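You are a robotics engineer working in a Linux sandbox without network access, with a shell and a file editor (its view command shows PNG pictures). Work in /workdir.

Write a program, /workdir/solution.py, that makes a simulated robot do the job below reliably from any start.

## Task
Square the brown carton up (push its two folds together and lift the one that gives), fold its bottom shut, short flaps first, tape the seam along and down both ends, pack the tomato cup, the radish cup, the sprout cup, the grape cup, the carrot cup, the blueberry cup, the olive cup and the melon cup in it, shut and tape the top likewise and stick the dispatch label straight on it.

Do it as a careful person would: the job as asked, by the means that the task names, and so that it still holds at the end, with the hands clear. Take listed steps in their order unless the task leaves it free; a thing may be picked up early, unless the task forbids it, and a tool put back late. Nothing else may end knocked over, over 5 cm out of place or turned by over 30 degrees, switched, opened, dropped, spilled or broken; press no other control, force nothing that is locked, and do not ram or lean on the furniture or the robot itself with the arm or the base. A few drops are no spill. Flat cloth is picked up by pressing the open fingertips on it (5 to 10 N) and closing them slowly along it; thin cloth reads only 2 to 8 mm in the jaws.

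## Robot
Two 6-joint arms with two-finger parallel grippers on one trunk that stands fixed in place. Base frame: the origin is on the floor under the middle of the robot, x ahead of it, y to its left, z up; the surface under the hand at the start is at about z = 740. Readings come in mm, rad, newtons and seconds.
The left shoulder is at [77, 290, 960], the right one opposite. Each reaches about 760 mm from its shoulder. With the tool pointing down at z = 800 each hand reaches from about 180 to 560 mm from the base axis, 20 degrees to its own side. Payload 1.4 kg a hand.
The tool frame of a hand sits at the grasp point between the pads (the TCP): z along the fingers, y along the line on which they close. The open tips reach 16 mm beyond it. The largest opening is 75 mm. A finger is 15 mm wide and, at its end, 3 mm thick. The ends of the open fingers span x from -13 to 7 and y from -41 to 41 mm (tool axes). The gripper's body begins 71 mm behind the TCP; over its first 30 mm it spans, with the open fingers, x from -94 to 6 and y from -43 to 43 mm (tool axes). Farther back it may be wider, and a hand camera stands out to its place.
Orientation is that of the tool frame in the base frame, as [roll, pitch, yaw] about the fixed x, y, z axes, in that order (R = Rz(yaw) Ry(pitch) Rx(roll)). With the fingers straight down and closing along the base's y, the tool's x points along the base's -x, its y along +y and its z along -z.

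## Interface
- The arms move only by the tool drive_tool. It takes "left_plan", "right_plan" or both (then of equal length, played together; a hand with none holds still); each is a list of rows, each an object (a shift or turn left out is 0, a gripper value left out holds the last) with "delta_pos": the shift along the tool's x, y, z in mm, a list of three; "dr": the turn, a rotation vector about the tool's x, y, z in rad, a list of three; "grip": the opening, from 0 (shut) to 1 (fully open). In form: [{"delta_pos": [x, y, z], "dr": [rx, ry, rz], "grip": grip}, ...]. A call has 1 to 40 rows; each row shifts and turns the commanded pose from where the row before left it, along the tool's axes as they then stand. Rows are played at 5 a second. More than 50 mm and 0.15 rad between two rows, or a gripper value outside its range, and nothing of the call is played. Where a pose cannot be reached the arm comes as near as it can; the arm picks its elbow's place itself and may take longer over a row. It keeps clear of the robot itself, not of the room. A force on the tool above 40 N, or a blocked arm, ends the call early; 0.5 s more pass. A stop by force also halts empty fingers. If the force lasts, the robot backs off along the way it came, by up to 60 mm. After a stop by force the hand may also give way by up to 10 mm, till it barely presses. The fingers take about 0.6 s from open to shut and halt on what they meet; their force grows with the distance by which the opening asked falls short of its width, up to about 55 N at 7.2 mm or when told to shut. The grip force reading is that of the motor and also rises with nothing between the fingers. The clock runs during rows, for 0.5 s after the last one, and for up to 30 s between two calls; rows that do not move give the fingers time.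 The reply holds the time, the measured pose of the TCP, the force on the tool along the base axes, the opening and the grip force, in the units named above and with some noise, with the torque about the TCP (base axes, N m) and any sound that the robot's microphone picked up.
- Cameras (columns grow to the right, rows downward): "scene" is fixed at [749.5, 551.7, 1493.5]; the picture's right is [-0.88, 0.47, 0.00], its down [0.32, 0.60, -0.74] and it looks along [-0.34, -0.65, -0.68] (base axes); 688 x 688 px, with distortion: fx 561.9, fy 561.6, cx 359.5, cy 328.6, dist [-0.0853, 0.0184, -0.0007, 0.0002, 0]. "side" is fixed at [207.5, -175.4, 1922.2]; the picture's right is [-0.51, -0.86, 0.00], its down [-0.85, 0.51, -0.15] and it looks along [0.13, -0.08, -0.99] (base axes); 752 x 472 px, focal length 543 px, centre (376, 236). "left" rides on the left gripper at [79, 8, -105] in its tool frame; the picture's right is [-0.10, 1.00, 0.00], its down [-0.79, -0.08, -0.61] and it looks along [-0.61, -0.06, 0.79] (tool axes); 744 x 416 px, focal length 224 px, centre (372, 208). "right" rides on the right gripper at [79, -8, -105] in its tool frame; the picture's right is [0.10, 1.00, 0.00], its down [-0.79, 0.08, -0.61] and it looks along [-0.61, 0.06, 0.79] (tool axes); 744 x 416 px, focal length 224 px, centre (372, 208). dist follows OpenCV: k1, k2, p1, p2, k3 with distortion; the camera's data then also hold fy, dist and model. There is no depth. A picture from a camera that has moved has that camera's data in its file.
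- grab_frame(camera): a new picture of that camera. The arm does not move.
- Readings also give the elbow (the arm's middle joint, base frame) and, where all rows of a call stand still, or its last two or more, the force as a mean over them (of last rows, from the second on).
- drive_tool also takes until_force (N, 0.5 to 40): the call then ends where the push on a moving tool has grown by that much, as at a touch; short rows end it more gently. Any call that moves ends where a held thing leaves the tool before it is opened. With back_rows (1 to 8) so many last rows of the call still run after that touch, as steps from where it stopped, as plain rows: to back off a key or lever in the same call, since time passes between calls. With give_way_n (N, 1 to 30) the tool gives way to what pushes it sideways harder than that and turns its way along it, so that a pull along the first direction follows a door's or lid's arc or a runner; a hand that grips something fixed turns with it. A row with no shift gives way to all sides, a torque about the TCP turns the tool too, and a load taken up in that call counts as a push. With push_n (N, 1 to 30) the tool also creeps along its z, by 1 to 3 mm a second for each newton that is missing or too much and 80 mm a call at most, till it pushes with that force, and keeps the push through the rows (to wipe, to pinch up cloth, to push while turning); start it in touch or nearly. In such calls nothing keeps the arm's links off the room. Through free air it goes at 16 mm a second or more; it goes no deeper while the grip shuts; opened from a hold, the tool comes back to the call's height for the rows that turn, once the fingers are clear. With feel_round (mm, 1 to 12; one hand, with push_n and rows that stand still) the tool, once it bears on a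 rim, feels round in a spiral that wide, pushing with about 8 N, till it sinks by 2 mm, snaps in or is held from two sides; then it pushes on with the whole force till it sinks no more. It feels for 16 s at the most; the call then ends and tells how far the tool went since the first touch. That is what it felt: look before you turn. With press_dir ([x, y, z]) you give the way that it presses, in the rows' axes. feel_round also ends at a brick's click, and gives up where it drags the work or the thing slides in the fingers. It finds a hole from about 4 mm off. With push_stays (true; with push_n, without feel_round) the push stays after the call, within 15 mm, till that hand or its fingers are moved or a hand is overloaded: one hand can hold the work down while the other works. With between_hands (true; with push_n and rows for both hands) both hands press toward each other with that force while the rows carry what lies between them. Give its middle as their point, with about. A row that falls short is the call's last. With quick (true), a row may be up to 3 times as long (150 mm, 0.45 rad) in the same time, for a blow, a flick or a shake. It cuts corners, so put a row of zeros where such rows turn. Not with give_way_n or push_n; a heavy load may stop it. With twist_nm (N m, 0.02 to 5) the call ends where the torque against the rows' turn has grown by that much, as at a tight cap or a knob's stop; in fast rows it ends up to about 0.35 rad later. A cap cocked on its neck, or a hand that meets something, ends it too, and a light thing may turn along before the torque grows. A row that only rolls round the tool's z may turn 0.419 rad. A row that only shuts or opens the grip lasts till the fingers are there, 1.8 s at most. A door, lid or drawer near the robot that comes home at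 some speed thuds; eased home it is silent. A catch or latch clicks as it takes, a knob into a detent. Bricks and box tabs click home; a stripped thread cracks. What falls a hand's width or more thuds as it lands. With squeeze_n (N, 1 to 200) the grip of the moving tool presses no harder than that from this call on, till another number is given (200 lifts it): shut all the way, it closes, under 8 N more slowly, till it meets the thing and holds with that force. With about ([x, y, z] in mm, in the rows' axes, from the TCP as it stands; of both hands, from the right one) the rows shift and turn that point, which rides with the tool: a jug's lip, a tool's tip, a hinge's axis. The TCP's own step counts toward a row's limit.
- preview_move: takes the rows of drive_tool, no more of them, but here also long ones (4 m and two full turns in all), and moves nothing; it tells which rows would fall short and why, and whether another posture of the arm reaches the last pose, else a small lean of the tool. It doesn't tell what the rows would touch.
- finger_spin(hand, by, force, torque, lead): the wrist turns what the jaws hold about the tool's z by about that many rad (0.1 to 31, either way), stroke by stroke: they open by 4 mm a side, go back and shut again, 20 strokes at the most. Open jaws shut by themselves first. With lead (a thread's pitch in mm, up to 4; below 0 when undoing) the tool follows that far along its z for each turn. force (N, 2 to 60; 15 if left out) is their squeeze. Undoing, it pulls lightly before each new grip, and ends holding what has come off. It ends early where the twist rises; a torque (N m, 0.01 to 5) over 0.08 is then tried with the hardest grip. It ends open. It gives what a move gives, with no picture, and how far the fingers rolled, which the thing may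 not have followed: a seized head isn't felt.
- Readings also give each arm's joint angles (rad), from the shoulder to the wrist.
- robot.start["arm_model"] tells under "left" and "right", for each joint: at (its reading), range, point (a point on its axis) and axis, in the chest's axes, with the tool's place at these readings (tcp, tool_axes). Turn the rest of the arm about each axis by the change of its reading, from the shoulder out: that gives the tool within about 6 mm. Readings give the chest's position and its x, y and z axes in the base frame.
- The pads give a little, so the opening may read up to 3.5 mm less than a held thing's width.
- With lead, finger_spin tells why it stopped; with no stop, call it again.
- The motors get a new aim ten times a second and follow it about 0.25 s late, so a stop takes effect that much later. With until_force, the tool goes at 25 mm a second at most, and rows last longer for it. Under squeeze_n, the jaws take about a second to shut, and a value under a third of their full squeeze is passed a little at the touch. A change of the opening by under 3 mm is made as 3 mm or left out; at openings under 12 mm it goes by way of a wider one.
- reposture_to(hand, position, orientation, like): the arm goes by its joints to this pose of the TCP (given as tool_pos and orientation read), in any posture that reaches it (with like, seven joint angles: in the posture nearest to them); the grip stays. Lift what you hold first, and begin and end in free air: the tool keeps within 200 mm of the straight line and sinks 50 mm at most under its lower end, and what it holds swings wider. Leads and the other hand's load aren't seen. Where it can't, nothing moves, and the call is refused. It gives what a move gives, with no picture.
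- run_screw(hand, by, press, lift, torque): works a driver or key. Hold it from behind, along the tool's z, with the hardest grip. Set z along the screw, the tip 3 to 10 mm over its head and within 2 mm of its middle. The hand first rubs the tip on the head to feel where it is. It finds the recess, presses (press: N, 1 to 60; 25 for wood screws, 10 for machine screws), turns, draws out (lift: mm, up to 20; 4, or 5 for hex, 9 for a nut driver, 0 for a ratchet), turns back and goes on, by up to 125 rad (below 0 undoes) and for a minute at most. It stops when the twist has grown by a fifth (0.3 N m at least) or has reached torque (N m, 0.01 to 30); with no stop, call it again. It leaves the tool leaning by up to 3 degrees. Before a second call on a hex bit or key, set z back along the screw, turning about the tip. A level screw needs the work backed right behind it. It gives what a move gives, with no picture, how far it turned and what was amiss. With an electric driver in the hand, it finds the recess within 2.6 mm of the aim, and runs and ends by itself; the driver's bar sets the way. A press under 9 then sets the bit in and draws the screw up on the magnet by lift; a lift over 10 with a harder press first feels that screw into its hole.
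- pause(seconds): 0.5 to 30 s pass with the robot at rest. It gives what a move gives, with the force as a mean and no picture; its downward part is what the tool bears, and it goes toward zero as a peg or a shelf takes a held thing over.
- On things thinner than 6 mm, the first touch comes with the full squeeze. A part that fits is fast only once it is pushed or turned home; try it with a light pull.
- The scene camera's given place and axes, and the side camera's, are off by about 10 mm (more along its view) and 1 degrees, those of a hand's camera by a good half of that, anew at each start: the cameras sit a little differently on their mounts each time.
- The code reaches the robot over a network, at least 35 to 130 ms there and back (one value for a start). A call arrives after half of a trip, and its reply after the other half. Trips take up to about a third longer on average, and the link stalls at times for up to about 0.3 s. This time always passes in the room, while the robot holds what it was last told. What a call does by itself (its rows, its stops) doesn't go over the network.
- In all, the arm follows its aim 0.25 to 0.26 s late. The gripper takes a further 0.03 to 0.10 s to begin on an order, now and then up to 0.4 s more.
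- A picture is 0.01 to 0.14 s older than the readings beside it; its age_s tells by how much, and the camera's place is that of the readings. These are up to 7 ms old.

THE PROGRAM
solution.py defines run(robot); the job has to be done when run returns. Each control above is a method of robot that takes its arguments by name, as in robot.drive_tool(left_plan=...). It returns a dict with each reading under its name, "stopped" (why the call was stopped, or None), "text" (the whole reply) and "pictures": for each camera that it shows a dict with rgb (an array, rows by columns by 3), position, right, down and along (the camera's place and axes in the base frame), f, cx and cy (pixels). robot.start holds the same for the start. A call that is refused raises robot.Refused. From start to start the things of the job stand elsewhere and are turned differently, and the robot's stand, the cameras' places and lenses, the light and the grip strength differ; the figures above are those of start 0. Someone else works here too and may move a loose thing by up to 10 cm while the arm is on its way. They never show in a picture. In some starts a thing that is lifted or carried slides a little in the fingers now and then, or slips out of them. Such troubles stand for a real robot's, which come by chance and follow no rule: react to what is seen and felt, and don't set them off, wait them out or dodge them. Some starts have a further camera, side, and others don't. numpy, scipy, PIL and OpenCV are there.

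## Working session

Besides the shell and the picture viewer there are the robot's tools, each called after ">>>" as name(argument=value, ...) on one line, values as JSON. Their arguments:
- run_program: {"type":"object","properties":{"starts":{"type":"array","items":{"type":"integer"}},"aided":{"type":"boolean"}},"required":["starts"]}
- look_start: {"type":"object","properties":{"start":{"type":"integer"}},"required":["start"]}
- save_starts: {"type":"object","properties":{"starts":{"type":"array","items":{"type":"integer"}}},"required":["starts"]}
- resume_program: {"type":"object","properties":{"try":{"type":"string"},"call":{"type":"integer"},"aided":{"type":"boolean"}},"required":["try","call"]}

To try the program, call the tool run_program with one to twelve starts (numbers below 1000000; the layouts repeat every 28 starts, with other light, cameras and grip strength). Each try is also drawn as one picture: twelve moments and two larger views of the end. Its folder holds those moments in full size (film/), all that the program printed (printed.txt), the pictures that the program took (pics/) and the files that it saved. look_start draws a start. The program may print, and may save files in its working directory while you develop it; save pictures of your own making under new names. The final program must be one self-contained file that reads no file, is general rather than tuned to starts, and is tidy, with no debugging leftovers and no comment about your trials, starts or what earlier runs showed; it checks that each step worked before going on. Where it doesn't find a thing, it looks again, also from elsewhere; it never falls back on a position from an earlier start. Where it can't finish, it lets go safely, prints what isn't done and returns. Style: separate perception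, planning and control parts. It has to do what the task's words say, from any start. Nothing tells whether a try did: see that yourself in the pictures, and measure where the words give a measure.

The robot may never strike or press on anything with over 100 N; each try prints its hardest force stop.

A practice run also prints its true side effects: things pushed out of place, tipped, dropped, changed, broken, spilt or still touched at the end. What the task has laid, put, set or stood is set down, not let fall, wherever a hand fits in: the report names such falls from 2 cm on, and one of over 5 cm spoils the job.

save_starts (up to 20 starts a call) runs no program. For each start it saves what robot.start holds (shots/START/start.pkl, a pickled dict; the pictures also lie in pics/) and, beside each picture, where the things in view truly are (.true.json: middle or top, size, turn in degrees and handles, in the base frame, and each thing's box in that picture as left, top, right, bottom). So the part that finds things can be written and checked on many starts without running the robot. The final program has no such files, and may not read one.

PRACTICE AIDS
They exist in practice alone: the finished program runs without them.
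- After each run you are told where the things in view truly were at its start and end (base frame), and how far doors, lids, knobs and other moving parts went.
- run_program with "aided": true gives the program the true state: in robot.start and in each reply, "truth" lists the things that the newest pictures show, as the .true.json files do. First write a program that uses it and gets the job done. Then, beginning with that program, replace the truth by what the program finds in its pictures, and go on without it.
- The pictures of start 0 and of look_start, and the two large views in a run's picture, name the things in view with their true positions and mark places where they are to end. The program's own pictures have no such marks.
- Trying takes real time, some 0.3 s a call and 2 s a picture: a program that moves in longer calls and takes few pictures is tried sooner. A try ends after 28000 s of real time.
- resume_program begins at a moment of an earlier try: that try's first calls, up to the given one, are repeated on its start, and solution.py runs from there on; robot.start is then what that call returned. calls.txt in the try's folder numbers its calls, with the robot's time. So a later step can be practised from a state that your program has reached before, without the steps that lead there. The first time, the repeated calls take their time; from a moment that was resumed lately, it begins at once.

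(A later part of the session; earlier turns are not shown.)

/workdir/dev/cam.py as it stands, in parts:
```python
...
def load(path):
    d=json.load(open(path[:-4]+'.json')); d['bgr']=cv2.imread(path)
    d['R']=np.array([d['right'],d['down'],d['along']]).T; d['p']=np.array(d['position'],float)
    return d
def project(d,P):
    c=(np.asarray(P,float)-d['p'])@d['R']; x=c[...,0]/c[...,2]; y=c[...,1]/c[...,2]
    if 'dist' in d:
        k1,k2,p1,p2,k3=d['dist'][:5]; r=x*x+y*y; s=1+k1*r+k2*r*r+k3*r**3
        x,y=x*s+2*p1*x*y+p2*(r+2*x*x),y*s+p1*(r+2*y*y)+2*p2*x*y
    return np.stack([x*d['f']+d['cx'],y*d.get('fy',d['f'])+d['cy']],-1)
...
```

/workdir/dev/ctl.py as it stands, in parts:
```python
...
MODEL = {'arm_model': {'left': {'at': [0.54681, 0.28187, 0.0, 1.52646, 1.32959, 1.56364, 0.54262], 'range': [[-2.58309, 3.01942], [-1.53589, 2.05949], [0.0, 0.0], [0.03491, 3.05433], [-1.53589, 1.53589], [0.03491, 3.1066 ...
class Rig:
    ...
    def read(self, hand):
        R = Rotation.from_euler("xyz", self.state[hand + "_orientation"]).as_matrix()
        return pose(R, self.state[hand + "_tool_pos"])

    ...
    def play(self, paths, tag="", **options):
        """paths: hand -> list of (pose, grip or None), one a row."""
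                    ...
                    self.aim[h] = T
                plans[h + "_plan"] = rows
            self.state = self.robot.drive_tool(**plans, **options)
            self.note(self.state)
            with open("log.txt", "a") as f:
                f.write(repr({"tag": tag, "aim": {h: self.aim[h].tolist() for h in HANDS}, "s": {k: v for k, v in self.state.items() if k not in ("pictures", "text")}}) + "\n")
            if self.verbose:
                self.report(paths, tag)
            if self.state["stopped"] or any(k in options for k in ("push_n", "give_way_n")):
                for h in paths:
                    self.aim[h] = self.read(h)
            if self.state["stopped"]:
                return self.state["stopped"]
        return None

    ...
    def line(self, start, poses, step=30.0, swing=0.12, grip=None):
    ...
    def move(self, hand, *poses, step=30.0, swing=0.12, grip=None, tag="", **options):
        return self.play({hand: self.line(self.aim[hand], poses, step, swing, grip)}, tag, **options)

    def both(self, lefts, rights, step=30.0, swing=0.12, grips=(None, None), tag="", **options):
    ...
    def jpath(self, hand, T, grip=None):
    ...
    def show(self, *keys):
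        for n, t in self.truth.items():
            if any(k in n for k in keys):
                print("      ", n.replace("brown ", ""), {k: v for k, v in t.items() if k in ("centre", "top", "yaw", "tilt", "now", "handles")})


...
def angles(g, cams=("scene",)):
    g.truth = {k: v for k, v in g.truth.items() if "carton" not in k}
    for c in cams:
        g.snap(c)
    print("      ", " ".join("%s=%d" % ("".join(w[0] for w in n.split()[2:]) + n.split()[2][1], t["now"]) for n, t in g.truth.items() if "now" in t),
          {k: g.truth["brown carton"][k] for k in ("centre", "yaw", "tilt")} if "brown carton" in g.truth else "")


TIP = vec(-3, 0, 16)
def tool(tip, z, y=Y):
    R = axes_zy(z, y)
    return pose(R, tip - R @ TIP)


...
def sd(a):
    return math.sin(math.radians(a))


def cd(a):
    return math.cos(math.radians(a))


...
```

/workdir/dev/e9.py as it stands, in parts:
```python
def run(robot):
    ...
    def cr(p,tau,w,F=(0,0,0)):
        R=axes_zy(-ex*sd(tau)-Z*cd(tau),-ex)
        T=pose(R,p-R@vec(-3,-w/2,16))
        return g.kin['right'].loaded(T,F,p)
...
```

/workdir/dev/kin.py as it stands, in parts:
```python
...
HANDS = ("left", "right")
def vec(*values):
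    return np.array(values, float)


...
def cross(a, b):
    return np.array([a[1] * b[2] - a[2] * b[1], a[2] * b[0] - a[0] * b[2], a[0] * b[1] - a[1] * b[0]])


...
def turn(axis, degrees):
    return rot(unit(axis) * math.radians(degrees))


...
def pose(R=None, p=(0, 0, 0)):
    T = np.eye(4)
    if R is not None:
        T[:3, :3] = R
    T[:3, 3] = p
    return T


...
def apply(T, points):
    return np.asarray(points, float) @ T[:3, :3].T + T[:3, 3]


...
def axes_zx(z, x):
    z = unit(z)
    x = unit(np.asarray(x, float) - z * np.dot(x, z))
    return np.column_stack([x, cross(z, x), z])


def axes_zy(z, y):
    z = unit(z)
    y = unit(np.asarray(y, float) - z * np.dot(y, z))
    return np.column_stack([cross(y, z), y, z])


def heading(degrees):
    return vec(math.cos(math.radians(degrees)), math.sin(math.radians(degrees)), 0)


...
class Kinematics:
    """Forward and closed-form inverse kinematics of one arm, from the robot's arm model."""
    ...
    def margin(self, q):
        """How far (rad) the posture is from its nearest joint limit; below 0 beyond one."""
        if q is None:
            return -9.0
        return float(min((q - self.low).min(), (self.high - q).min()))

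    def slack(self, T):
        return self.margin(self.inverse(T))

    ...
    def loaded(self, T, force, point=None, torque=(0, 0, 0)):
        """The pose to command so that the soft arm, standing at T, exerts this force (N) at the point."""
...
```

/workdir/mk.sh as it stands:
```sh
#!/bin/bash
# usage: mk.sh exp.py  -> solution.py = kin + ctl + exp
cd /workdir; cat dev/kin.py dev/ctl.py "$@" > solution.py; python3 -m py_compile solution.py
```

>>> resume_program(try="023_start11", call=21, aided=true)

```text
start 11: the program ran to its end; ended at 54 s after 23 calls; force stops 1, the hardest at 44 N; side effects: none; picture: runs/024_start11/film.png
truly, at the start (base frame, mm): brown carton middle [435.0, 65.0, 742.0], turned -90.0 degrees; tomato cup middle [408.0, 251.0, 770.0], turned 72.0 degrees; brown carton inside top [393.0, 65.0, 828.0], turned -90.0 degrees; radish cup middle [323.0, -532.0, 770.0], turned 174.0 degrees; sprout cup middle [404.0, 373.0, 770.0], turned 97.0 degrees; grape cup middle [504.0, 273.0, 770.0], turned 157.0 degrees; carrot cup middle [660.0, 352.0, 770.0], turned 110.0 degrees; blueberry cup middle [569.0, 384.0, 770.0], turned 164.0 degrees; olive cup middle [620.0, 210.0, 770.0], turned -94.0 degrees; melon cup middle [778.0, 278.0, 770.0], turned -145.0 degrees; dispatch label middle [510.0, -475.0, 815.0], turned -90.0 degrees; brown carton back bottom flap middle [344.0, -105.0, 752.0], turned to 0.0 degrees (shut 90.0, open 0.0); brown carton front bottom flap middle [344.0, 65.0, 742.0], turned to 0.0 degrees (shut 90.0, open 0.0); brown carton left bottom flap middle [348.0, 105.0, 749.0], turned to 0.0 degrees (shut 90.0, open 0.0); brown carton back wall middle [435.0, -105.0, 752.0], turned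 to 178.0 degrees (shut 90.0, open 0.0); brown carton left wall middle [435.0, 105.0, 749.0], turned to 2.0 degrees (shut 90.0, open 0.0)
truly, at the end (base frame, mm): brown carton middle [410.0, 126.0, 742.0], turned -85.0 degrees; tomato cup middle [364.0, 320.0, 770.0], turned 76.0 degrees; brown carton inside top [368.0, 122.0, 828.0], turned -85.0 degrees; radish cup middle [323.0, -532.0, 770.0], turned 174.0 degrees; sprout cup middle [404.0, 373.0, 770.0], turned 97.0 degrees; grape cup middle [503.0, 283.0, 770.0], turned 158.0 degrees; carrot cup middle [660.0, 352.0, 770.0], turned 110.0 degrees; blueberry cup middle [569.0, 384.0, 770.0], turned 164.0 degrees; olive cup middle [620.0, 210.0, 770.0], turned -94.0 degrees; melon cup middle [778.0, 278.0, 770.0], turned -145.0 degrees; dispatch label middle [510.0, -475.0, 815.0], turned -90.0 degrees; brown carton left wall middle [404.0, 186.0, 799.0], turned to 38.9 degrees (shut 90.0, open 0.0); brown carton left top flap middle [491.0, 193.0, 798.0], turned to 1.3 degrees (shut 90.0, open 0.0); red tape gun middle [447.0, -330.0, 769.0], turned 4.0 degrees; brown carton left bottom flap middle [317.0, 178.0, 799.0], turned to 0.0 degrees (shut 90.0, open 0.0); brown carton front top flap middle [501.0, 134.0, 742.0], turned to 0.1 degrees (shut 90.0, open 0.0)
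truly, parts that move: brown carton back bottom flap turns from 90 (shut) to 0 (open) degrees: 0 at the start, 0 to 0 on the way, 0 at the end; brown carton front bottom flap turns from 90 (shut) to 0 (open) degrees: 0 at the start, 0 to 0 on the way, 0 at the end; brown carton left bottom flap turns from 90 (shut) to 0 (open) degrees: 0 at the start, 0 to 0 on the way, 0 at the end; brown carton back wall turns from 90 (shut) to 0 (open) degrees: 178 at the start, 67.7 to 178 on the way, 141.1 at the end; brown carton left wall turns from 90 (shut) to 0 (open) degrees: 2 at the start, 2 to 112.3 on the way, 38.9 at the end; brown carton left top flap turns from 90 (shut) to 0 (open) degrees: 0 at the start, 0 to 2.5 on the way, 1.3 at the end; brown carton right bottom flap turns from 90 (shut) to 0 (open) degrees: -0 at the start, -0 to -0 on the way, -0 at the end; brown carton front top flap turns from 90 (shut) to 0 (open) degrees: 0.1 at the start, 0.1 to 0.1 on the way, 0.1 at the end
   !! slack right  -0.18 [-0.04, -0.11, -0.18]
 30.6            R p[ 437 -421  868] e[  4.1 -52.5 -39.8] a15.5 F[-4  3 -3] o74.5  right hand out of reach, approached as far as the arm can: row 1 (row 1: joint 4 at its end (1 is at the shoulder); short by 19.0 mm and 0.087 rad)
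   !! slack right  -0.11 [-0.11, -0.05, 0.01, 0.07, 0.13]
 32.2            R p[ 430 -380  825] e[ -3. -61. -47.] a14.6 F[ 6 -3 -1] o74.5  
 33.6 55         R p[ 431 -337  830] e[ -1.8 -59.9 -58.3] a14.5 F[ 5 -4 -1] o74.5  
 34.9 70         R p[ 431 -304  837] e[ -1.8 -56.5 -66.5] a14.4 F[ 6 -4 -1] o74.5  
       lwe=71 rbfi=0 ltfe=1 lbfe=0 {'centre': [436.0, -94.0, 742.0], 'yaw': -90.0, 'tilt': 0}
 36.4 85         R p[ 431 -273  826] e[ -2.8 -61.9 -69.7] a15.0 F[ 5 -7 10] o74.3  
 37.6 97         R p[ 420 -251  817] e[-15.5 -62.4 -71.1] a15.5 F[ 2 -3 12] o74.2  
       lwe=100 rbfi=0 ltfe=1 lbfe=0 {'centre': [433.0, -93.0, 742.0], 'yaw': -92.0, 'tilt': 0}
 40.3            L p[433 225 955] e[ 0.3 -0.6  0.1] a0.6 F[ 0  0 -3] o0.0  
       rbfi=0 bwa=99 bbfa=0 lwe=80 {'centre': [430.0, -57.0, 742.0], 'yaw': -90.0, 'tilt': 0}
 41.9 110        R p[ 431 -217  799] e[ -3.7 -61.9 -87.3] a14.5 F[-5 -2  1] o74.5  
       rbfi=0 lwe=66 bwa=113 ltfe=1 {'centre': [430.0, 12.0, 742.0], 'yaw': -88.0, 'tilt': 0}
 43.6 125        R p[ 432 -183  780] e[ -1.8 -67.2 -95.2] a14.2 F[-6 -1  1] o74.5  
       rbfi=0 lwe=60 ltfe=1 lbfe=0 {'centre': [426.0, 54.0, 742.0], 'yaw': -86.0, 'tilt': 0}
 45.4 140        R p[ 432 -164  755] e[ -2.1 -80.2 -96.6] a15.8 F[-4 -7 13] o74.2  
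       rbfi=0 lwe=59 ltfe=1 lbfe=0 {'centre': [424.0, 71.0, 742.0], 'yaw': -85.0, 'tilt': 0}
 46.9 150        R p[ 432 -163  757] e[ -2.8 -97.1 -73.7] a16.3 F[ 6 -2 17] o74.2 stopped in row 3 (right hand): the force on the tool passed its limit at 44 N (the reading 
       rbfi=0 lwe=56 ltfe=1 lbfe=0 {'centre': [416.0, 87.0, 742.0], 'yaw': -82.0, 'tilt': 0}
 51.4            R p[ 432 -189  889] e[-1.3  0.5 -9.4] a0.9 F[-6  2  0] o74.5  
       lwe=38 ltfe=1 rbfi=0 bwa=141 {'centre': [410.0, 126.0, 742.0], 'yaw': -85.0, 'tilt': 0}
 53.9            R p[ 432 -281  958] e[-1.3  2.3 -8.1] a0.9 F[0 1 0] o74.5  
       lwe=38 ltfe=1 lbfe=0 ftfr=0 {'centre': [410.0, 126.0, 742.0], 'yaw': -85.0, 'tilt': 0}
```

```bash
cd /workdir; python3 - <<'EOF'
s=open('dev/ctl.py').read()
s=s.replace('''            if self.state["stopped"] or any(''','''            if self.state["stopped"] or "out of reach" in self.state["text"] or any(''')
open('dev/ctl.py','w').write(s)
s=open('dev/e9.py').read()
s=s.replace("R=axes_zy(-ex*sd(tau)-Z*cd(tau),-ex)","R=axes_zy(-ex*sd(tau)-Z*cd(tau),-ex)@turn(Y,-20)")
open('dev/e9.py','w').write(s)
EOF
./mk.sh dev/e9.py
```

```text
(no output)
```

>>> resume_program(try="023_start11", call=21, aided=true)

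```text
start 11: the program ran to its end; ended at 53 s after 23 calls; force stops 0; side effects: none; picture: runs/025_start11/film.png
truly, at the start (base frame, mm): brown carton middle [435.0, 65.0, 742.0], turned -90.0 degrees; tomato cup middle [408.0, 251.0, 770.0], turned 72.0 degrees; brown carton inside top [393.0, 65.0, 828.0], turned -90.0 degrees; radish cup middle [323.0, -532.0, 770.0], turned 174.0 degrees; sprout cup middle [404.0, 373.0, 770.0], turned 97.0 degrees; grape cup middle [504.0, 273.0, 770.0], turned 157.0 degrees; carrot cup middle [660.0, 352.0, 770.0], turned 110.0 degrees; blueberry cup middle [569.0, 384.0, 770.0], turned 164.0 degrees; olive cup middle [620.0, 210.0, 770.0], turned -94.0 degrees; melon cup middle [778.0, 278.0, 770.0], turned -145.0 degrees; dispatch label middle [510.0, -475.0, 815.0], turned -90.0 degrees; brown carton back bottom flap middle [344.0, -105.0, 752.0], turned to 0.0 degrees (shut 90.0, open 0.0); brown carton front bottom flap middle [344.0, 65.0, 742.0], turned to 0.0 degrees (shut 90.0, open 0.0); brown carton left bottom flap middle [348.0, 105.0, 749.0], turned to 0.0 degrees (shut 90.0, open 0.0); brown carton back wall middle [435.0, -105.0, 752.0], turned to 178.0 degrees (shut 90.0, open 0.0); brown carton left wall middle [435.0, 105.0, 749.0], turned to 2.0 degrees (shut 90.0, open 0.0)
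truly, at the end (base frame, mm): brown carton middle [441.0, -94.0, 742.0], turned -90.0 degrees; tomato cup middle [364.0, 320.0, 770.0], turned 76.0 degrees; brown carton inside top [399.0, -94.0, 828.0], turned -90.0 degrees; radish cup middle [323.0, -532.0, 770.0], turned 174.0 degrees; sprout cup middle [404.0, 373.0, 770.0], turned 97.0 degrees; grape cup middle [504.0, 273.0, 770.0], turned 157.0 degrees; carrot cup middle [660.0, 352.0, 770.0], turned 110.0 degrees; blueberry cup middle [569.0, 384.0, 770.0], turned 164.0 degrees; olive cup middle [620.0, 210.0, 770.0], turned -94.0 degrees; melon cup middle [778.0, 278.0, 770.0], turned -145.0 degrees; dispatch label middle [510.0, -475.0, 815.0], turned -90.0 degrees; brown carton right wall middle [441.0, -230.0, 828.0], turned to 84.1 degrees (shut 90.0, open 0.0); brown carton right bottom flap middle [353.0, -230.0, 828.0], turned to -0.0 degrees (shut 90.0, open 0.0); brown carton back wall middle [441.0, -111.0, 915.0], turned to 95.9 degrees (shut 90.0, open 0.0); brown carton right top flap middle [528.0, -230.0, 828.0], turned to -0.0 degrees (shut 90.0, open 0.0); brown carton back bottom flap middle [349.0, -111.0, 915.0], turned to 0.0 degrees (shut 90.0, open 0.0)
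truly, parts that move: brown carton back bottom flap turns from 90 (shut) to 0 (open) degrees: 0 at the start, 0 to 0 on the way, 0 at the end; brown carton front bottom flap turns from 90 (shut) to 0 (open) degrees: 0 at the start, 0 to 0.5 on the way, 0.5 at the end; brown carton left bottom flap turns from 90 (shut) to 0 (open) degrees: 0 at the start, 0 to 0 on the way, 0 at the end; brown carton back wall turns from 90 (shut) to 0 (open) degrees: 178 at the start, 45 to 178 on the way, 95.9 at the end; brown carton left wall turns from 90 (shut) to 0 (open) degrees: 2 at the start, 2 to 103.3 on the way, 103.3 at the end; brown carton left top flap turns from 90 (shut) to 0 (open) degrees: 1.4 at the start, 1.4 to 1.4 on the way, 1.4 at the end; brown carton right wall turns from 90 (shut) to 0 (open) degrees: 47.6 at the start, 47.6 to 135.1 on the way, 84.1 at the end; brown carton right bottom flap turns from 90 (shut) to 0 (open) degrees: -0 at the start, -0 to -0 on the way, -0 at the end
 31.2            R p[ 422 -366  910] e[-5.2  0.5  3.5] a1.9 F[ 4 -4  0] o74.5  
 32.8            R p[ 421 -318  875] e[-6.4 -0.3  4.1] a1.8 F[ 4 -3  0] o74.5  
 34.2 55         R p[ 422 -277  892] e[-4.4 -1.4  5.1] a1.2 F[ 5 -5 -1] o74.5  
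 35.5 70         R p[ 421 -247  906] e[-4.6 -1.2  3.8] a1.6 F[ 1 -3 -3] o74.5  
       rwi=73 lwe=73 bwa=107 rbfi=0 ltfe=1 {'centre': [436.0, -94.0, 742.0], 'yaw': -91.0, 'tilt': 0}
 37.0 85         R p[ 421 -204  910] e[-3.4  5.9 15.8] a3.6 F[ 4 -3  5] o75.1  
 38.5 97         R p[ 420 -175  908] e[ 4.1 11.8 22.7] a5.5 F[0 0 8] o75.1  
       lwe=103 rwi=103 rbfi=0 ltfe=1 lbfe=0 {'centre': [436.0, -93.0, 742.0], 'yaw': -91.0, 'tilt': 0}
 41.3            L p[434 225 957] e[ 0.8 -0.7  1.8] a0.3 F[-8  0 -1] o0.0  
       rwi=103 rbfi=0 bwa=76 rtfi=0 bbfa=0 {'centre': [436.0, -93.0, 742.0], 'yaw': -91.0, 'tilt': 0}
 42.9 110        R p[ 420 -143  901] e[ 2.2 11.2 18.1] a4.7 F[2 0 5] o75.1  
       rwi=115 rbfi=0 bwa=64 rtfi=0 bbfa=0 {'centre': [436.0, -93.0, 742.0], 'yaw': -91.0, 'tilt': 0}
 44.5 125        R p[ 420 -109  886] e[-1.4  6.9 14.2] a2.9 F[-2  0  3] o74.7  
       rwi=129 rbfi=0 bwa=50 rtfi=0 bbfa=0 {'centre': [436.0, -93.0, 742.0], 'yaw': -91.0, 'tilt': 0}
 46.0 140        R p[424 -70 874] e[ 0.1 12.9 24.1] a5.8 F[-5 -8 20] o74.5  
       rwi=135 rbfi=0 bwa=45 rtfi=0 bbfa=0 {'centre': [442.0, -69.0, 742.0], 'yaw': -90.0, 'tilt': 0}
 47.4 150        R p[430 -40 865] e[ 5.6 26.7 36.4] a9.9 F[ -5 -12  31] o74.7  
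       rwi=135 rbfi=0 bwa=45 rtfi=0 fbfr=0 {'centre': [452.0, -37.0, 742.0], 'yaw': -90.0, 'tilt': 0}
 50.3            R p[ 422 -184  909] e[-5.9  4.9 11.7] a3.1 F[4 1 3] o74.7  
       rwi=106 rbfi=0 rtfi=0 bwa=74 bbfa=0 {'centre': [441.0, -94.0, 742.0], 'yaw': -90.0, 'tilt': 0}
 52.8            R p[ 423 -283  970] e[-4.6 -0.9  5.4] a1.7 F[-4  3 -1] o74.5  
       rwi=84 rbfi=0 bwa=95 rtfi=0 bbfa=0 {'centre': [441.0, -94.0, 742.0], 'yaw': -90.0, 'tilt': 0}
```

```bash
cd /workdir
cat > tmp/t.py <<'EOF'
exec(open('dev/kin.py').read()); exec(open('dev/ctl.py').read())
K={h:Kinematics(MODEL,h) for h in HANDS}
def grip_pose(p,a,e,psi,side):
    z=a*cd(psi)+e*sd(psi)
    x=side*(a*sd(psi)-e*cd(psi))
    R=axes_zx(z,x)
    return pose(R,p-R@TIP)
for c in ((440,-100),(400,0),(330,0)):
 for z0,z1 in ((828,873),(873,828),(828,790)):
  for side in (1,-1):
   for psi in (25,35):
    out=[]
    for ph in (10,20,30,40):
      s=[]
      for h,sg in (('left',1),('right',-1)):
        a=-Y*sg
        for k in np.linspace(0,1,7):
            f=ph+90*k
            s.append(K[h].slack(grip_pose(vec(*c,z0+(z1-z0)*k+45*math.sin(math.pi*k))-a*125,a,X*cd(f)-Z*sd(f),psi,side)))
      out.append(round(min(s),2))
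    print(c,z0,z1,side,psi,out)
EOF
python3 tmp/t.py
```

```text
(440, -100) 828 873 1 25 [-0.06, -0.07, -0.14, -0.28]
(440, -100) 828 873 1 35 [-0.11, 0.04, -0.12, -0.3]
(440, -100) 828 873 -1 25 [-0.25, -0.12, -0.32, -0.53]
(440, -100) 828 873 -1 35 [-0.26, -0.04, -0.28, -0.57]
(440, -100) 873 828 1 25 [-0.06, -0.07, -0.07, -0.2]
(440, -100) 873 828 1 35 [0.02, 0.04, -0.02, -0.21]
(440, -100) 873 828 -1 25 [-0.1, -0.08, -0.2, -0.43]
(440, -100) 873 828 -1 35 [-0.1, 0.09, -0.15, -0.44]
(440, -100) 828 790 1 25 [-0.06, -0.07, -0.07, -0.15]
(440, -100) 828 790 1 35 [-0.11, 0.04, 0.04, -0.15]
(440, -100) 828 790 -1 25 [-0.25, -0.08, -0.12, -0.36]
(440, -100) 828 790 -1 35 [-0.26, -0.02, -0.06, -0.36]
(400, 0) 828 873 1 25 [-0.15, 0.11, 0.38, 0.2]
(400, 0) 828 873 1 35 [-0.29, -0.01, 0.3, 0.11]
(400, 0) 828 873 -1 25 [-0.51, -0.22, 0.12, 0.05]
(400, 0) 828 873 -1 35 [-0.62, -0.29, 0.09, -0.04]
(400, 0) 873 828 1 25 [-0.01, 0.27, 0.38, 0.3]
(400, 0) 873 828 1 35 [-0.13, 0.18, 0.43, 0.22]
(400, 0) 873 828 -1 25 [-0.32, 0.03, 0.28, 0.17]
(400, 0) 873 828 -1 35 [-0.41, -0.01, 0.21, 0.08]
(400, 0) 828 790 1 25 [-0.15, 0.11, 0.38, 0.37]
(400, 0) 828 790 1 35 [-0.29, -0.01, 0.3, 0.3]
(400, 0) 828 790 -1 25 [-0.51, -0.22, 0.12, 0.25]
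(400, 0) 828 790 -1 35 [-0.62, -0.29, 0.09, 0.17]
(330, 0) 828 873 1 25 [-0.48, -0.2, 0.11, 0.36]
(330, 0) 828 873 1 35 [-0.66, -0.37, -0.02, 0.24]
(330, 0) 828 873 -1 25 [-1.0, -0.71, -0.31, 0.07]
(330, 0) 828 873 -1 35 [-1.15, -0.86, -0.38, 0.01]
(330, 0) 873 828 1 25 [-0.31, 0.01, 0.28, 0.32]
(330, 0) 873 828 1 35 [-0.48, -0.11, 0.16, 0.21]
(330, 0) 873 828 -1 25 [-0.82, -0.38, -0.0, 0.07]
(330, 0) 873 828 -1 35 [-1.01, -0.47, -0.06, 0.04]
(330, 0) 828 790 1 25 [-0.48, -0.2, 0.11, 0.36]
(330, 0) 828 790 1 35 [-0.66, -0.37, -0.02, 0.24]
(330, 0) 828 790 -1 25 [-1.0, -0.71, -0.31, 0.07]
(330, 0) 828 790 -1 35 [-1.15, -0.86, -0.38, 0.01]
```

```bash
cd /workdir; cat >> dev/ctl.py <<'EOF'


def wall_grip(p, a, e, psi, side=1):
    R = axes_zx(a * cd(psi) + e * sd(psi), side * (a * sd(psi) - e * cd(psi)))
    return pose(R, p - R @ TIP)


def quarter(g, c0, c1, ph=30, psi=30, F=7, ex=-Y, peak=170):
    """Dev: quarter turn forward of the carton whose wall centre is c0, to c1."""
    ey = cross(Z, ex)
    def at(h, c, f, out=0, F=0):
        a = ex if h == 'left' else -ex
        p = c - a * (125 + out)
        return g.kin[h].loaded(wall_grip(p, a, ey * cd(f) - Z * sd(f), psi), a * F, p)
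    g.play({h: g.jpath(h, at(h, c0 + Z * 110, ph + 15, 30), 1) for h in HANDS}, 'above')
    g.both([at('left', c0, ph, 25)], [at('right', c0, ph, 25)], step=20, tag='beside')
    g.both([at('left', c0, ph, 0, F)], [at('right', c0, ph, 0, F)], step=6, tag='press')
    angles(g)
    path = [(c0 + Z * 25, ph)]
    h0, h1 = c0[2] - 740, c1[2] - 740
    for k in np.linspace(0, 1, 7)[1:]:
        c = c0 + (c1 - c0) * k
        c[2] = 740 + max(h0 * cd(90 * k) + h1 * sd(90 * k), 0) + 20
        path.append((c, ph + 90 * k))
    return at, path
EOF
cat > dev/e10.py <<'EOF'
def run(robot):
    g=Rig(robot)
    ex,ey=-Y,X
    t=lambda p,tilt: tool(p,ex*sd(tilt)-Z*cd(tilt)+X*0.2)
    g.move('right',t(vec(441,-255,930),-20),t(vec(441,-245,810),-20),grip=0)
    g.move('right',t(vec(441,-215,790),-25),t(vec(441,-135,790),-25),step=12)
    g.move('right',t(vec(441,-170,810),-25)); angles(g)
    t=g.truth['brown carton']; ex=heading(t['yaw'])
    c0=vec(*t['centre'])+Z*86+ex*6
    c1=vec(410,0,873)
    at,path=quarter(g,c0,c1,ex=ex)
    for part in (path[:1],path[1:4],path[4:]):
        g.both([at('left',c,f,0,7) for c,f in part],[at('right',c,f,0,7) for c,f in part],step=12,swing=0.08,tag='turn'); angles(g)
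    g.both([at('left',c1,120,0,7)],[at('right',c1,120,0,7)],step=5,tag='down'); angles(g)
    g.both([at('left',c1,120,30,0)],[at('right',c1,120,30,0)],step=8,tag='off'); angles(g)
    g.show('carton')
EOF
./mk.sh dev/e10.py
```

```text
(no output)
```

>>> resume_program(try="025_start11", call=23, aided=true)

```text
start 11: the program ran to its end; ended at 57 s after 18 calls; force stops 2, the hardest at 44 N; side effects: none; picture: runs/026_start11/film.png
truly, at the start (base frame, mm): brown carton middle [435.0, 65.0, 742.0], turned -90.0 degrees; tomato cup middle [408.0, 251.0, 770.0], turned 72.0 degrees; brown carton inside top [393.0, 65.0, 828.0], turned -90.0 degrees; radish cup middle [323.0, -532.0, 770.0], turned 174.0 degrees; sprout cup middle [404.0, 373.0, 770.0], turned 97.0 degrees; grape cup middle [504.0, 273.0, 770.0], turned 157.0 degrees; carrot cup middle [660.0, 352.0, 770.0], turned 110.0 degrees; blueberry cup middle [569.0, 384.0, 770.0], turned 164.0 degrees; olive cup middle [620.0, 210.0, 770.0], turned -94.0 degrees; melon cup middle [778.0, 278.0, 770.0], turned -145.0 degrees; dispatch label middle [510.0, -475.0, 815.0], turned -90.0 degrees; brown carton back bottom flap middle [344.0, -105.0, 752.0], turned to 0.0 degrees (shut 90.0, open 0.0); brown carton front bottom flap middle [344.0, 65.0, 742.0], turned to 0.0 degrees (shut 90.0, open 0.0); brown carton left bottom flap middle [348.0, 105.0, 749.0], turned to 0.0 degrees (shut 90.0, open 0.0); brown carton back wall middle [435.0, -105.0, 752.0], turned to 178.0 degrees (shut 90.0, open 0.0); brown carton left wall middle [435.0, 105.0, 749.0], turned to 2.0 degrees (shut 90.0, open 0.0)
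truly, at the end (base frame, mm): brown carton middle [503.0, 36.0, 874.0], turned -133.0 degrees; tomato cup middle [364.0, 320.0, 770.0], turned 76.0 degrees; brown carton inside top [567.0, -23.0, 916.0], turned -133.0 degrees; radish cup middle [323.0, -532.0, 770.0], turned 174.0 degrees; sprout cup middle [404.0, 373.0, 770.0], turned 97.0 degrees; grape cup middle [504.0, 273.0, 770.0], turned 157.0 degrees; carrot cup middle [660.0, 352.0, 770.0], turned 110.0 degrees; blueberry cup middle [569.0, 384.0, 770.0], turned 164.0 degrees; olive cup middle [620.0, 210.0, 770.0], turned -94.0 degrees; melon cup middle [778.0, 278.0, 770.0], turned -145.0 degrees; dispatch label middle [510.0, -475.0, 815.0], turned -90.0 degrees; brown carton right wall middle [470.0, -126.0, 874.0], turned to 80.0 degrees (shut 90.0, open 0.0); brown carton right bottom flap middle [470.0, -126.0, 961.0], turned to 0.1 degrees (shut 90.0, open 0.0); brown carton right top flap middle [470.0, -126.0, 787.0], turned to -0.0 degrees (shut 90.0, open 0.0); brown carton front bottom flap middle [504.0, 35.0, 965.0], turned to 0.7 degrees (shut 90.0, open 0.0); red tape gun middle [455.0, -299.0, 769.0], turned 10.0 degrees
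truly, parts that move: brown carton back bottom flap turns from 90 (shut) to 0 (open) degrees: 0 at the start, 0 to 0 on the way, 0 at the end; brown carton front bottom flap turns from 90 (shut) to 0 (open) degrees: 0 at the start, 0 to 0.7 on the way, 0.7 at the end; brown carton left bottom flap turns from 90 (shut) to 0 (open) degrees: 0 at the start, 0 to 0 on the way, 0 at the end; brown carton back wall turns from 90 (shut) to 0 (open) degrees: 178 at the start, 107.5 to 178 on the way, 107.5 at the end; brown carton left wall turns from 90 (shut) to 0 (open) degrees: 2 at the start, 2 to 102 on the way, 102 at the end; brown carton left top flap turns from 90 (shut) to 0 (open) degrees: 1.4 at the start, 1.4 to 1.4 on the way, 1.4 at the end; brown carton right wall turns from 90 (shut) to 0 (open) degrees: 47.6 at the start, 47.6 to 102 on the way, 80 at the end; brown carton right bottom flap turns from 90 (shut) to 0 (open) degrees: -0 at the start, -0 to 0.1 on the way, 0.1 at the end
row 10 (right hand): the force on the tool passed its limit at 40 N (the readin 
 39.5            R p[ 435 -194  824] e[ -0.2 -17.8   0.4] a4.9 F[-2 -9  7] o0.0  
       rwi=102 lwe=102 rbfi=0 rtfi=0 lbfe=0 {'centre': [444.0, -78.0, 742.0], 'yaw': -89.0, 'tilt': 0}
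 42.5 above      L p[436  86 938] e[ 1.8  2.8 -8. ] a3.2 F[ 4  0 -2] o74.7 R p[ 440 -251  946] e[0.2 0.2 0.6] a0.4 F[ 4 -4 -3] o74.9  
 44.3 beside     L p[432  87 829] e[-0.1  8.7 -4.1] a2.6 F[-2  1  5] o74.7 R p[ 434 -248  877] e[-4.1 -1.2 43.4] a14.0 F[-8  0 34] o72.5  
 46.1 press      L p[427  56 832] e[ 0.8  7.8 -4.2] a2.7 F[1 0 4] o74.7 R p[ 439 -222  864] e[ 6.4 -6.2 27.7] a17.5 F[-4 -7 27] o72.9  
       rwi=82 ftfr=0 rtfi=0 rbfi=0 {'centre': [478.0, -9.0, 874.0], 'yaw': -132.0, 'tilt': 90}
 47.5 turn       L p[426  55 856] e[ 0.   6.9 -5.8] a2.6 F[ 2  0 -8] o74.7 R p[ 438 -218  875] e[ 6.1 -2.4 14. ] a11.8 F[ 5 -1  9] o74.0  
       rwi=82 rtfi=0 ftfr=0 rbfi=0 {'centre': [480.0, -5.0, 874.0], 'yaw': -132.0, 'tilt': 90}
 50.6 turn       L p[419  94 927] e[ 0.1  4.1 -4.2] a2.9 F[-3  0  0] o74.7 R p[ 425 -174  933] e[0.7 0.4 2.3] a0.7 F[-6  0  1] o74.9  
       rbfi=0 rwi=80 fbfr=0 rtfi=0 ftfr=0 {'centre': [495.0, 20.0, 874.0], 'yaw': -132.0, 'tilt': 90}
 53.8 turn       L p[414 138 905] e[ 0.5  5.2 -1.5] a3.0 F[-5 -2  1] o74.7 R p[ 419 -133  908] e[ 0.9 -0.5  1.7] a0.8 F[-6  1  2] o74.9  
       rwi=80 rbfi=0 rtfi=0 fbfr=0 ftfr=1 {'centre': [503.0, 35.0, 874.0], 'yaw': -133.0, 'tilt': 90}
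 55.5 down       L p[414 138 886] e[-0.   5.7 -0.2] a2.9 F[-3 -2  2] o74.7 R p[ 420 -132  889] e[1.1 0.5 2.5] a0.3 F[0 0 2] o74.9  
       rwi=80 rbfi=0 rtfi=0 fbfr=0 ftfr=1 {'centre': [503.0, 36.0, 874.0], 'yaw': -133.0, 'tilt': 90}
 57.2 off        L p[414 173 885] e[2.1 5.6 2.7] a2.3 F[-4 -3  1] o74.7 R p[ 420 -167  885] e[1.9 0.  2.6] a0.7 F[-5  2  2] o74.9  
       rwi=80 rbfi=0 rtfi=0 fbfr=0 {'centre': [503.0, 36.0, 874.0], 'yaw': -133.0, 'tilt': 90}
       carton {'centre': [503.0, 36.0, 874.0], 'yaw': -133.0, 'tilt': 90}
       carton inside {'top': [567.0, -23.0, 916.0], 'yaw': -133.0}
       carton right wall {'centre': [470.0, -126.0, 874.0], 'now': 80.0}
       carton right bottom flap {'centre': [470.0, -126.0, 961.0], 'handles': [[453.0, -104.0, 996.0]], 'now': 0.1}
       carton right top flap {'centre': [470.0, -126.0, 787.0], 'handles': [[470.0, -126.0, 752.0]], 'now': -0.0}
       carton front bottom flap {'centre': [504.0, 35.0, 965.0], 'handles': [[532.0, 65.0, 1000.0]], 'now': 0.7}
```

```bash
cd /workdir; head -12 runs/026_start11/printed.txt | cut -c1-200;  python3 mont.py 26 scene 4 0.9 -7: 180,150,640,600
```

```text
 35.5            R p[ 441 -244  920] e[ 6.3  6.2 96.1] a9.1 F[-2 -6  6] o39.2 stopped in row 9 (right hand): the force on the tool passed its limit at 44 N (the reading 
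 38.5            R p[ 435 -223  841] e[ -0.3 -81.   37.3] a4.1 F[ 7 -1 -2] o0.0 stopped in row 10 (right hand): the force on the tool passed its limit at 40 N (the readin 
 39.5            R p[ 435 -194  824] e[ -0.2 -17.8   0.4] a4.9 F[-2 -9  7] o0.0  
       rwi=102 lwe=102 rbfi=0 rtfi=0 lbfe=0 {'centre': [444.0, -78.0, 742.0], 'yaw': -89.0, 'tilt': 0}
 42.5 above      L p[436  86 938] e[ 1.8  2.8 -8. ] a3.2 F[ 4  0 -2] o74.7 R p[ 440 -251  946] e[0.2 0.2 0.6] a0.4 F[ 4 -4 -3] o74.9  
 44.3 beside     L p[432  87 829] e[-0.1  8.7 -4.1] a2.6 F[-2  1  5] o74.7 R p[ 434 -248  877] e[-4.1 -1.2 43.4] a14.0 F[-8  0 34] o72.5  
 46.1 press      L p[427  56 832] e[ 0.8  7.8 -4.2] a2.7 F[1 0 4] o74.7 R p[ 439 -222  864] e[ 6.4 -6.2 27.7] a17.5 F[-4 -7 27] o72.9  
       rwi=82 ftfr=0 rtfi=0 rbfi=0 {'centre': [478.0, -9.0, 874.0], 'yaw': -132.0, 'tilt': 90}
 47.5 turn       L p[426  55 856] e[ 0.   6.9 -5.8] a2.6 F[ 2  0 -8] o74.7 R p[ 438 -218  875] e[ 6.1 -2.4 14. ] a11.8 F[ 5 -1  9] o74.0  
       rwi=82 rtfi=0 ftfr=0 rbfi=0 {'centre': [480.0, -5.0, 874.0], 'yaw': -132.0, 'tilt': 90}
 50.6 turn       L p[419  94 927] e[ 0.1  4.1 -4.2] a2.9 F[-3  0  0] o74.7 R p[ 425 -174  933] e[0.7 0.4 2.3] a0.7 F[-6  0  1] o74.9  
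       rbfi=0 rwi=80 fbfr=0 rtfi=0 ftfr=0 {'centre': [495.0, 20.0, 874.0], 'yaw': -132.0, 'tilt': 90}
runs/026_start11 7 (810, 1656, 3)
```

View /workdir/tmp/m.png

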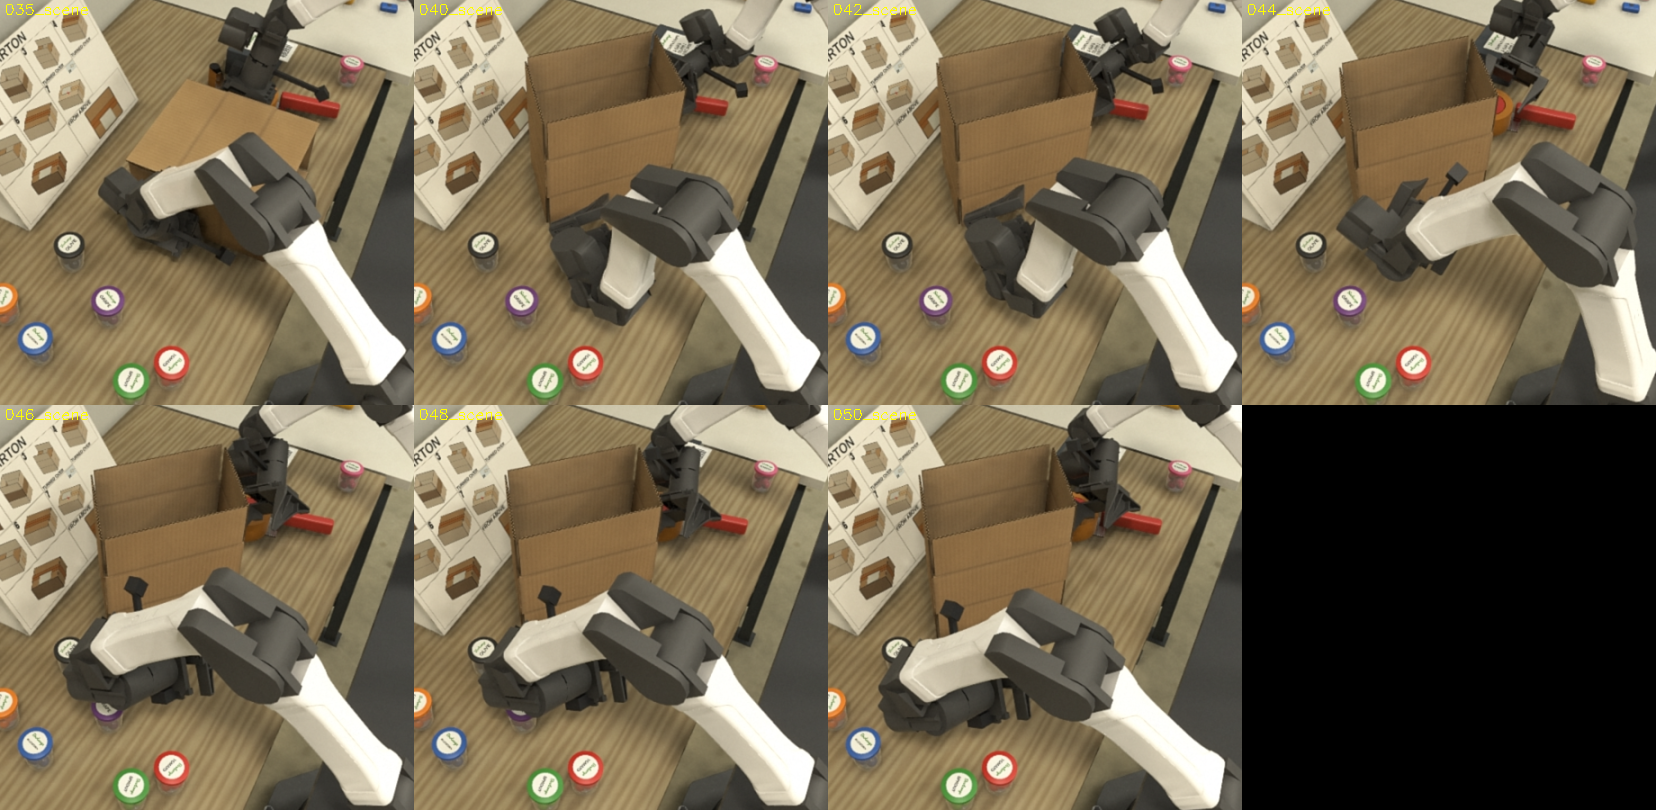

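```bash
cd /workdir
cat > dev/body.py <<'EOF'


# ------------------------------------------------- planning: room and paths

TABLE = 740.0
TIP = vec(-3, 0, 16)
FULL_OPENING = 75.0
CAMERA_IN_TOOL = {"left": vec(79, 8, -105), "right": vec(79, -8, -105)}
FINGER_BALLS = np.array([[-3, 1, 12, 4.5], [-4, 3, 3, 8], [-7, 5, -12, 11], [-6, 8, -30, 13], [-28, 7, -32, 11],
                         [-8, 12, -54, 16], [-35, 12, -54, 16], [-62, 10, -58, 13]], float)
PALM_BALLS = np.array([[-12, 26, -84, 20], [-12, -26, -84, 20], [-76, 26, -84, 20], [-76, -26, -84, 20],
                       [-44, 18, -92, 28], [-44, -18, -92, 28], [-44, 0, -128, 35], [-44, 0, -166, 36],
                       [12, 0, -98, 14], [38, 0, -101, 9], [57, 0, -103, 9]], float)


def box(T, half):
    return T, np.asarray(half, float), False


def drum(T, radius, half_height):
    return T, vec(radius, radius, half_height), True


def hand_balls(hand, opening):
    """Balls (x, y, z, radius) that cover a hand, in its tool frame; the fingers' balls come first."""
    one = FINGER_BALLS + vec(0, opening / 2, 0, 0)
    return np.vstack([one, one * vec(1, -1, 1, 1), PALM_BALLS, np.append(CAMERA_IN_TOOL[hand], 20)])


def placed(T, balls):
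    return np.column_stack([apply(T, balls[:, :3]), balls[:, 3]])


def arm_balls(kin, q, tool_balls):
    """Balls that cover the hand (first) and the moving links of an arm."""
    links = kin.chain(q)
    shoulder, elbow, pitch = (apply(links[k], kin.points[k + 1]) for k in range(3))
    motor = apply(links[3], kin.points[4] + 8 * kin.axes[4] * np.sign(np.dot(kin.points[4] - kin.wrist0, kin.axes[4])))
    centres = [motor, (motor + pitch) / 2] + [pitch + (elbow - pitch) * s for s in (0, 0.2, 0.4, 0.6, 0.8, 1)] \
        + [elbow + (shoulder - elbow) * s for s in (0.25, 0.5)]
    radii = [35, 36, 40, 38, 40, 44, 50, 48, 42, 42]
    return np.vstack([placed(links[-1] @ kin.tool0, tool_balls), np.column_stack([centres, radii])])


class Room:
    """What an arm has to keep clear of: named groups of boxes and drums, and balls."""

    def __init__(self, groups, balls=None):
        self.groups = groups
        shapes = [s for group in groups.values() for s in group]
        self.names = [name for name, group in groups.items() for _ in group]
        self.axes = np.array([s[0][:3, :3] for s in shapes])
        self.offsets = np.einsum("sj,sjk->sk", np.array([s[0][:3, 3] for s in shapes]), self.axes)[:, None]
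        self.halves = np.array([s[1] for s in shapes])[:, None]
        self.round = np.array([s[2] for s in shapes])
        self.balls = balls

    def without(self, *names):
        return Room({k: v for k, v in self.groups.items() if k not in names}, self.balls)

    def plus(self, **groups):
        return Room({**self.groups, **groups}, self.balls)

    def gaps(self, balls):
        """The free distance from each shape (rows) to each ball (columns)."""
        local = np.abs(balls[:, :3] @ self.axes - self.offsets)
        local[self.round, :, 0] = np.hypot(local[self.round, :, 0], local[self.round, :, 1])
        local[self.round, :, 1] = 0
        out = local - self.halves
        return np.sqrt((np.maximum(out, 0) ** 2).sum(2)) + np.minimum(out.max(2), 0) - balls[:, 3]

    def clearance(self, balls):
        least = self.gaps(balls).min()
        return float(least if self.balls is None else min(least, ball_gap(balls, self.balls)))


def ball_gap(a, b):
    d = np.sqrt(((a[:, None, :3] - b[None, :, :3]) ** 2).sum(2))
    return float((d - a[:, None, 3] - b[None, :, 3]).min())


FIXED_SHAPES = {
    "table": [box(pose(None, [0, 0, TABLE - 100]), [3000, 3000, 100])],
    "robot": [box(pose(None, [0, 0, 830]), [135, 420, 75]), drum(pose(None, [-20, 0, 1200]), 75, 400),
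              box(pose(None, [0, 0, 1450]), [170, 120, 110])],
}


class PathPlanner:
    """Free moves of one arm in joint space: straight if that is clear, else by two random trees."""

    WEIGHTS = vec(1.0, 1.0, 0.8, 0.55, 0.5, 0.4)

    def __init__(self, kin, room, tool_balls, seed=0):
        self.kin, self.room, self.tool_balls = kin, room, tool_balls
        self.random = np.random.default_rng(seed)
        self.low, self.high = kin.low + 0.1, kin.high - 0.1
        self.low[4], self.high[4] = kin.low[4] + 0.2, kin.high[4] - 0.2
        self.ends, self.margin = [], 0.0

    def clearance(self, q):
        return self.room.clearance(arm_balls(self.kin, q, self.tool_balls))

    def distance(self, a, b):
        return np.sqrt((((a - b) * self.WEIGHTS) ** 2).sum(-1))

    def free(self, q):
        """Near the ends the path may be as tight as they are; elsewhere it keeps the margin."""
        need = min([self.margin] + [c - 1 + 60 * self.distance(q, end) for end, c in self.ends])
        return self.clearance(q) >= need

    def open_between(self, a, b):
        count = max(1, math.ceil(self.distance(a, b) / 0.035))
        order = sorted(range(1, count + 1), key=lambda k: -(k & -k))
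        return all(self.free(a + (b - a) * k / count) for k in order)

    def plan(self, start, goal):
        self.ends = [(start, self.clearance(start)), (goal, self.clearance(goal))]
        for self.margin, rounds in ((35, 250), (20, 500), (8, 1500)):
            path = [start, goal] if self.open_between(start, goal) else self.grow(start, goal, rounds)
            if path:
                return self.shorten(path)
        return None

    def sample(self, start, goal, spread):
        middle = start + (goal - start) * self.random.random()
        return np.clip(middle + self.random.normal(0, spread, 6) / np.sqrt(self.WEIGHTS), self.low, self.high)

    def grow(self, start, goal, rounds):
        trees = [([start], [-1]), ([goal], [-1])]
        for k in range(rounds):
            mine, other = trees[k % 2], trees[1 - k % 2]
            target = self.sample(start, goal, self.random.choice([0.15, 0.3, 0.6]))
            if self.extend(mine, target, 2) is not None and self.extend(other, mine[0][-1], 30):
                halves = []
                for nodes, parents in trees:
                    chain, at = [], len(nodes) - 1
                    while at >= 0:
                        chain.append(nodes[at])
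                        at = parents[at]
                    halves.append(chain)
                return halves[0][::-1] + halves[1][1:]
        return None

    def extend(self, tree, target, steps):
        """True if the tree has reached the target, False if it came nearer, None if it is stuck."""
        nodes, parents = tree
        at, result = int(np.argmin(self.distance(np.array(nodes), target))), None
        for _ in range(steps):
            far = self.distance(nodes[at], target)
            q = nodes[at] + (target - nodes[at]) * min(1.0, 0.16 / max(far, 1e-9))
            if not self.open_between(nodes[at], q):
                break
            nodes.append(q)
            parents.append(at)
            at, result = len(nodes) - 1, far <= 0.16
            if result:
                break
        return result

    def shorten(self, path):
        for _ in range(40 if len(path) > 2 else 0):
            if len(path) < 3:
                break
            i, j = sorted(self.random.choice(len(path) - 1, 2, replace=False))
            a = path[i] + (path[i + 1] - path[i]) * self.random.random()
            b = path[j] + (path[j + 1] - path[j]) * self.random.random()
            if self.open_between(path[i], path[j + 1]):
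                path = path[:i + 1] + path[j + 1:]
            elif self.open_between(a, b):
                path = path[:i + 1] + [a, b] + path[j + 1:]
        return path
EOF
cat > tmp/t.py <<'EOF'
import sys; sys.path.insert(0,'dev')
exec(open('dev/kin.py').read()); exec(open('dev/body.py').read()); exec(open('dev/ctl.py').read())
import cam, json, glob
K={h:Kinematics(MODEL,h) for h in HANDS}
def draw(run,pic,t):
    logs=[eval(l) for l in open(run+'/log.txt')]
    s=min(logs,key=lambda l:abs(l['s']['t']-t))['s']
    d=cam.load(run+'/pics/'+pic); im=cv2.resize(d['bgr'],None,fx=2,fy=2,interpolation=cv2.INTER_CUBIC)
    for h in HANDS:
        q=np.array(s[h+'_joint angles'])[Kinematics.USED]
        for b in arm_balls(K[h],q,hand_balls(h,s[h+'_opening'])):
            u=cam.project(d,b[:3])*2; r=b[3]*d['f']/((b[:3]-d['p'])@d['R'][:,2])*2
            cv2.circle(im,(int(u[0]),int(u[1])),int(r),(0,255,0),1,cv2.LINE_AA)
    for T,hf,rd in FIXED_SHAPES['robot']:
        for sx in (-1,1):
            for sy in (-1,1):
                a=cam.project(d,apply(T,hf*[sx,sy,1]))*2; b=cam.project(d,apply(T,hf*[-sy,sx,1]))*2
                cv2.line(im,tuple(a.astype(int)),tuple(b.astype(int)),(0,0,255),1)
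    return im
a=draw('runs/021_start11','044_scene.png',51.6)[300:1244,500:1376]
b=draw('runs/017_start11','055_side.png',53.2)[:,300:1400]
cv2.imwrite('tmp/m.png',np.hstack([a,b]))
import time
R=Room(FIXED_SHAPES); hb=hand_balls('left',75); t=time.time()
for i in range(1000): R.clearance(arm_balls(K['left'],K['left'].q0,hb))
print(time.time()-t, R.clearance(arm_balls(K['left'],K['left'].q0,hb)))
EOF
python3 tmp/t.py
```

```text
0.1057283878326416 114.8383268539207
```

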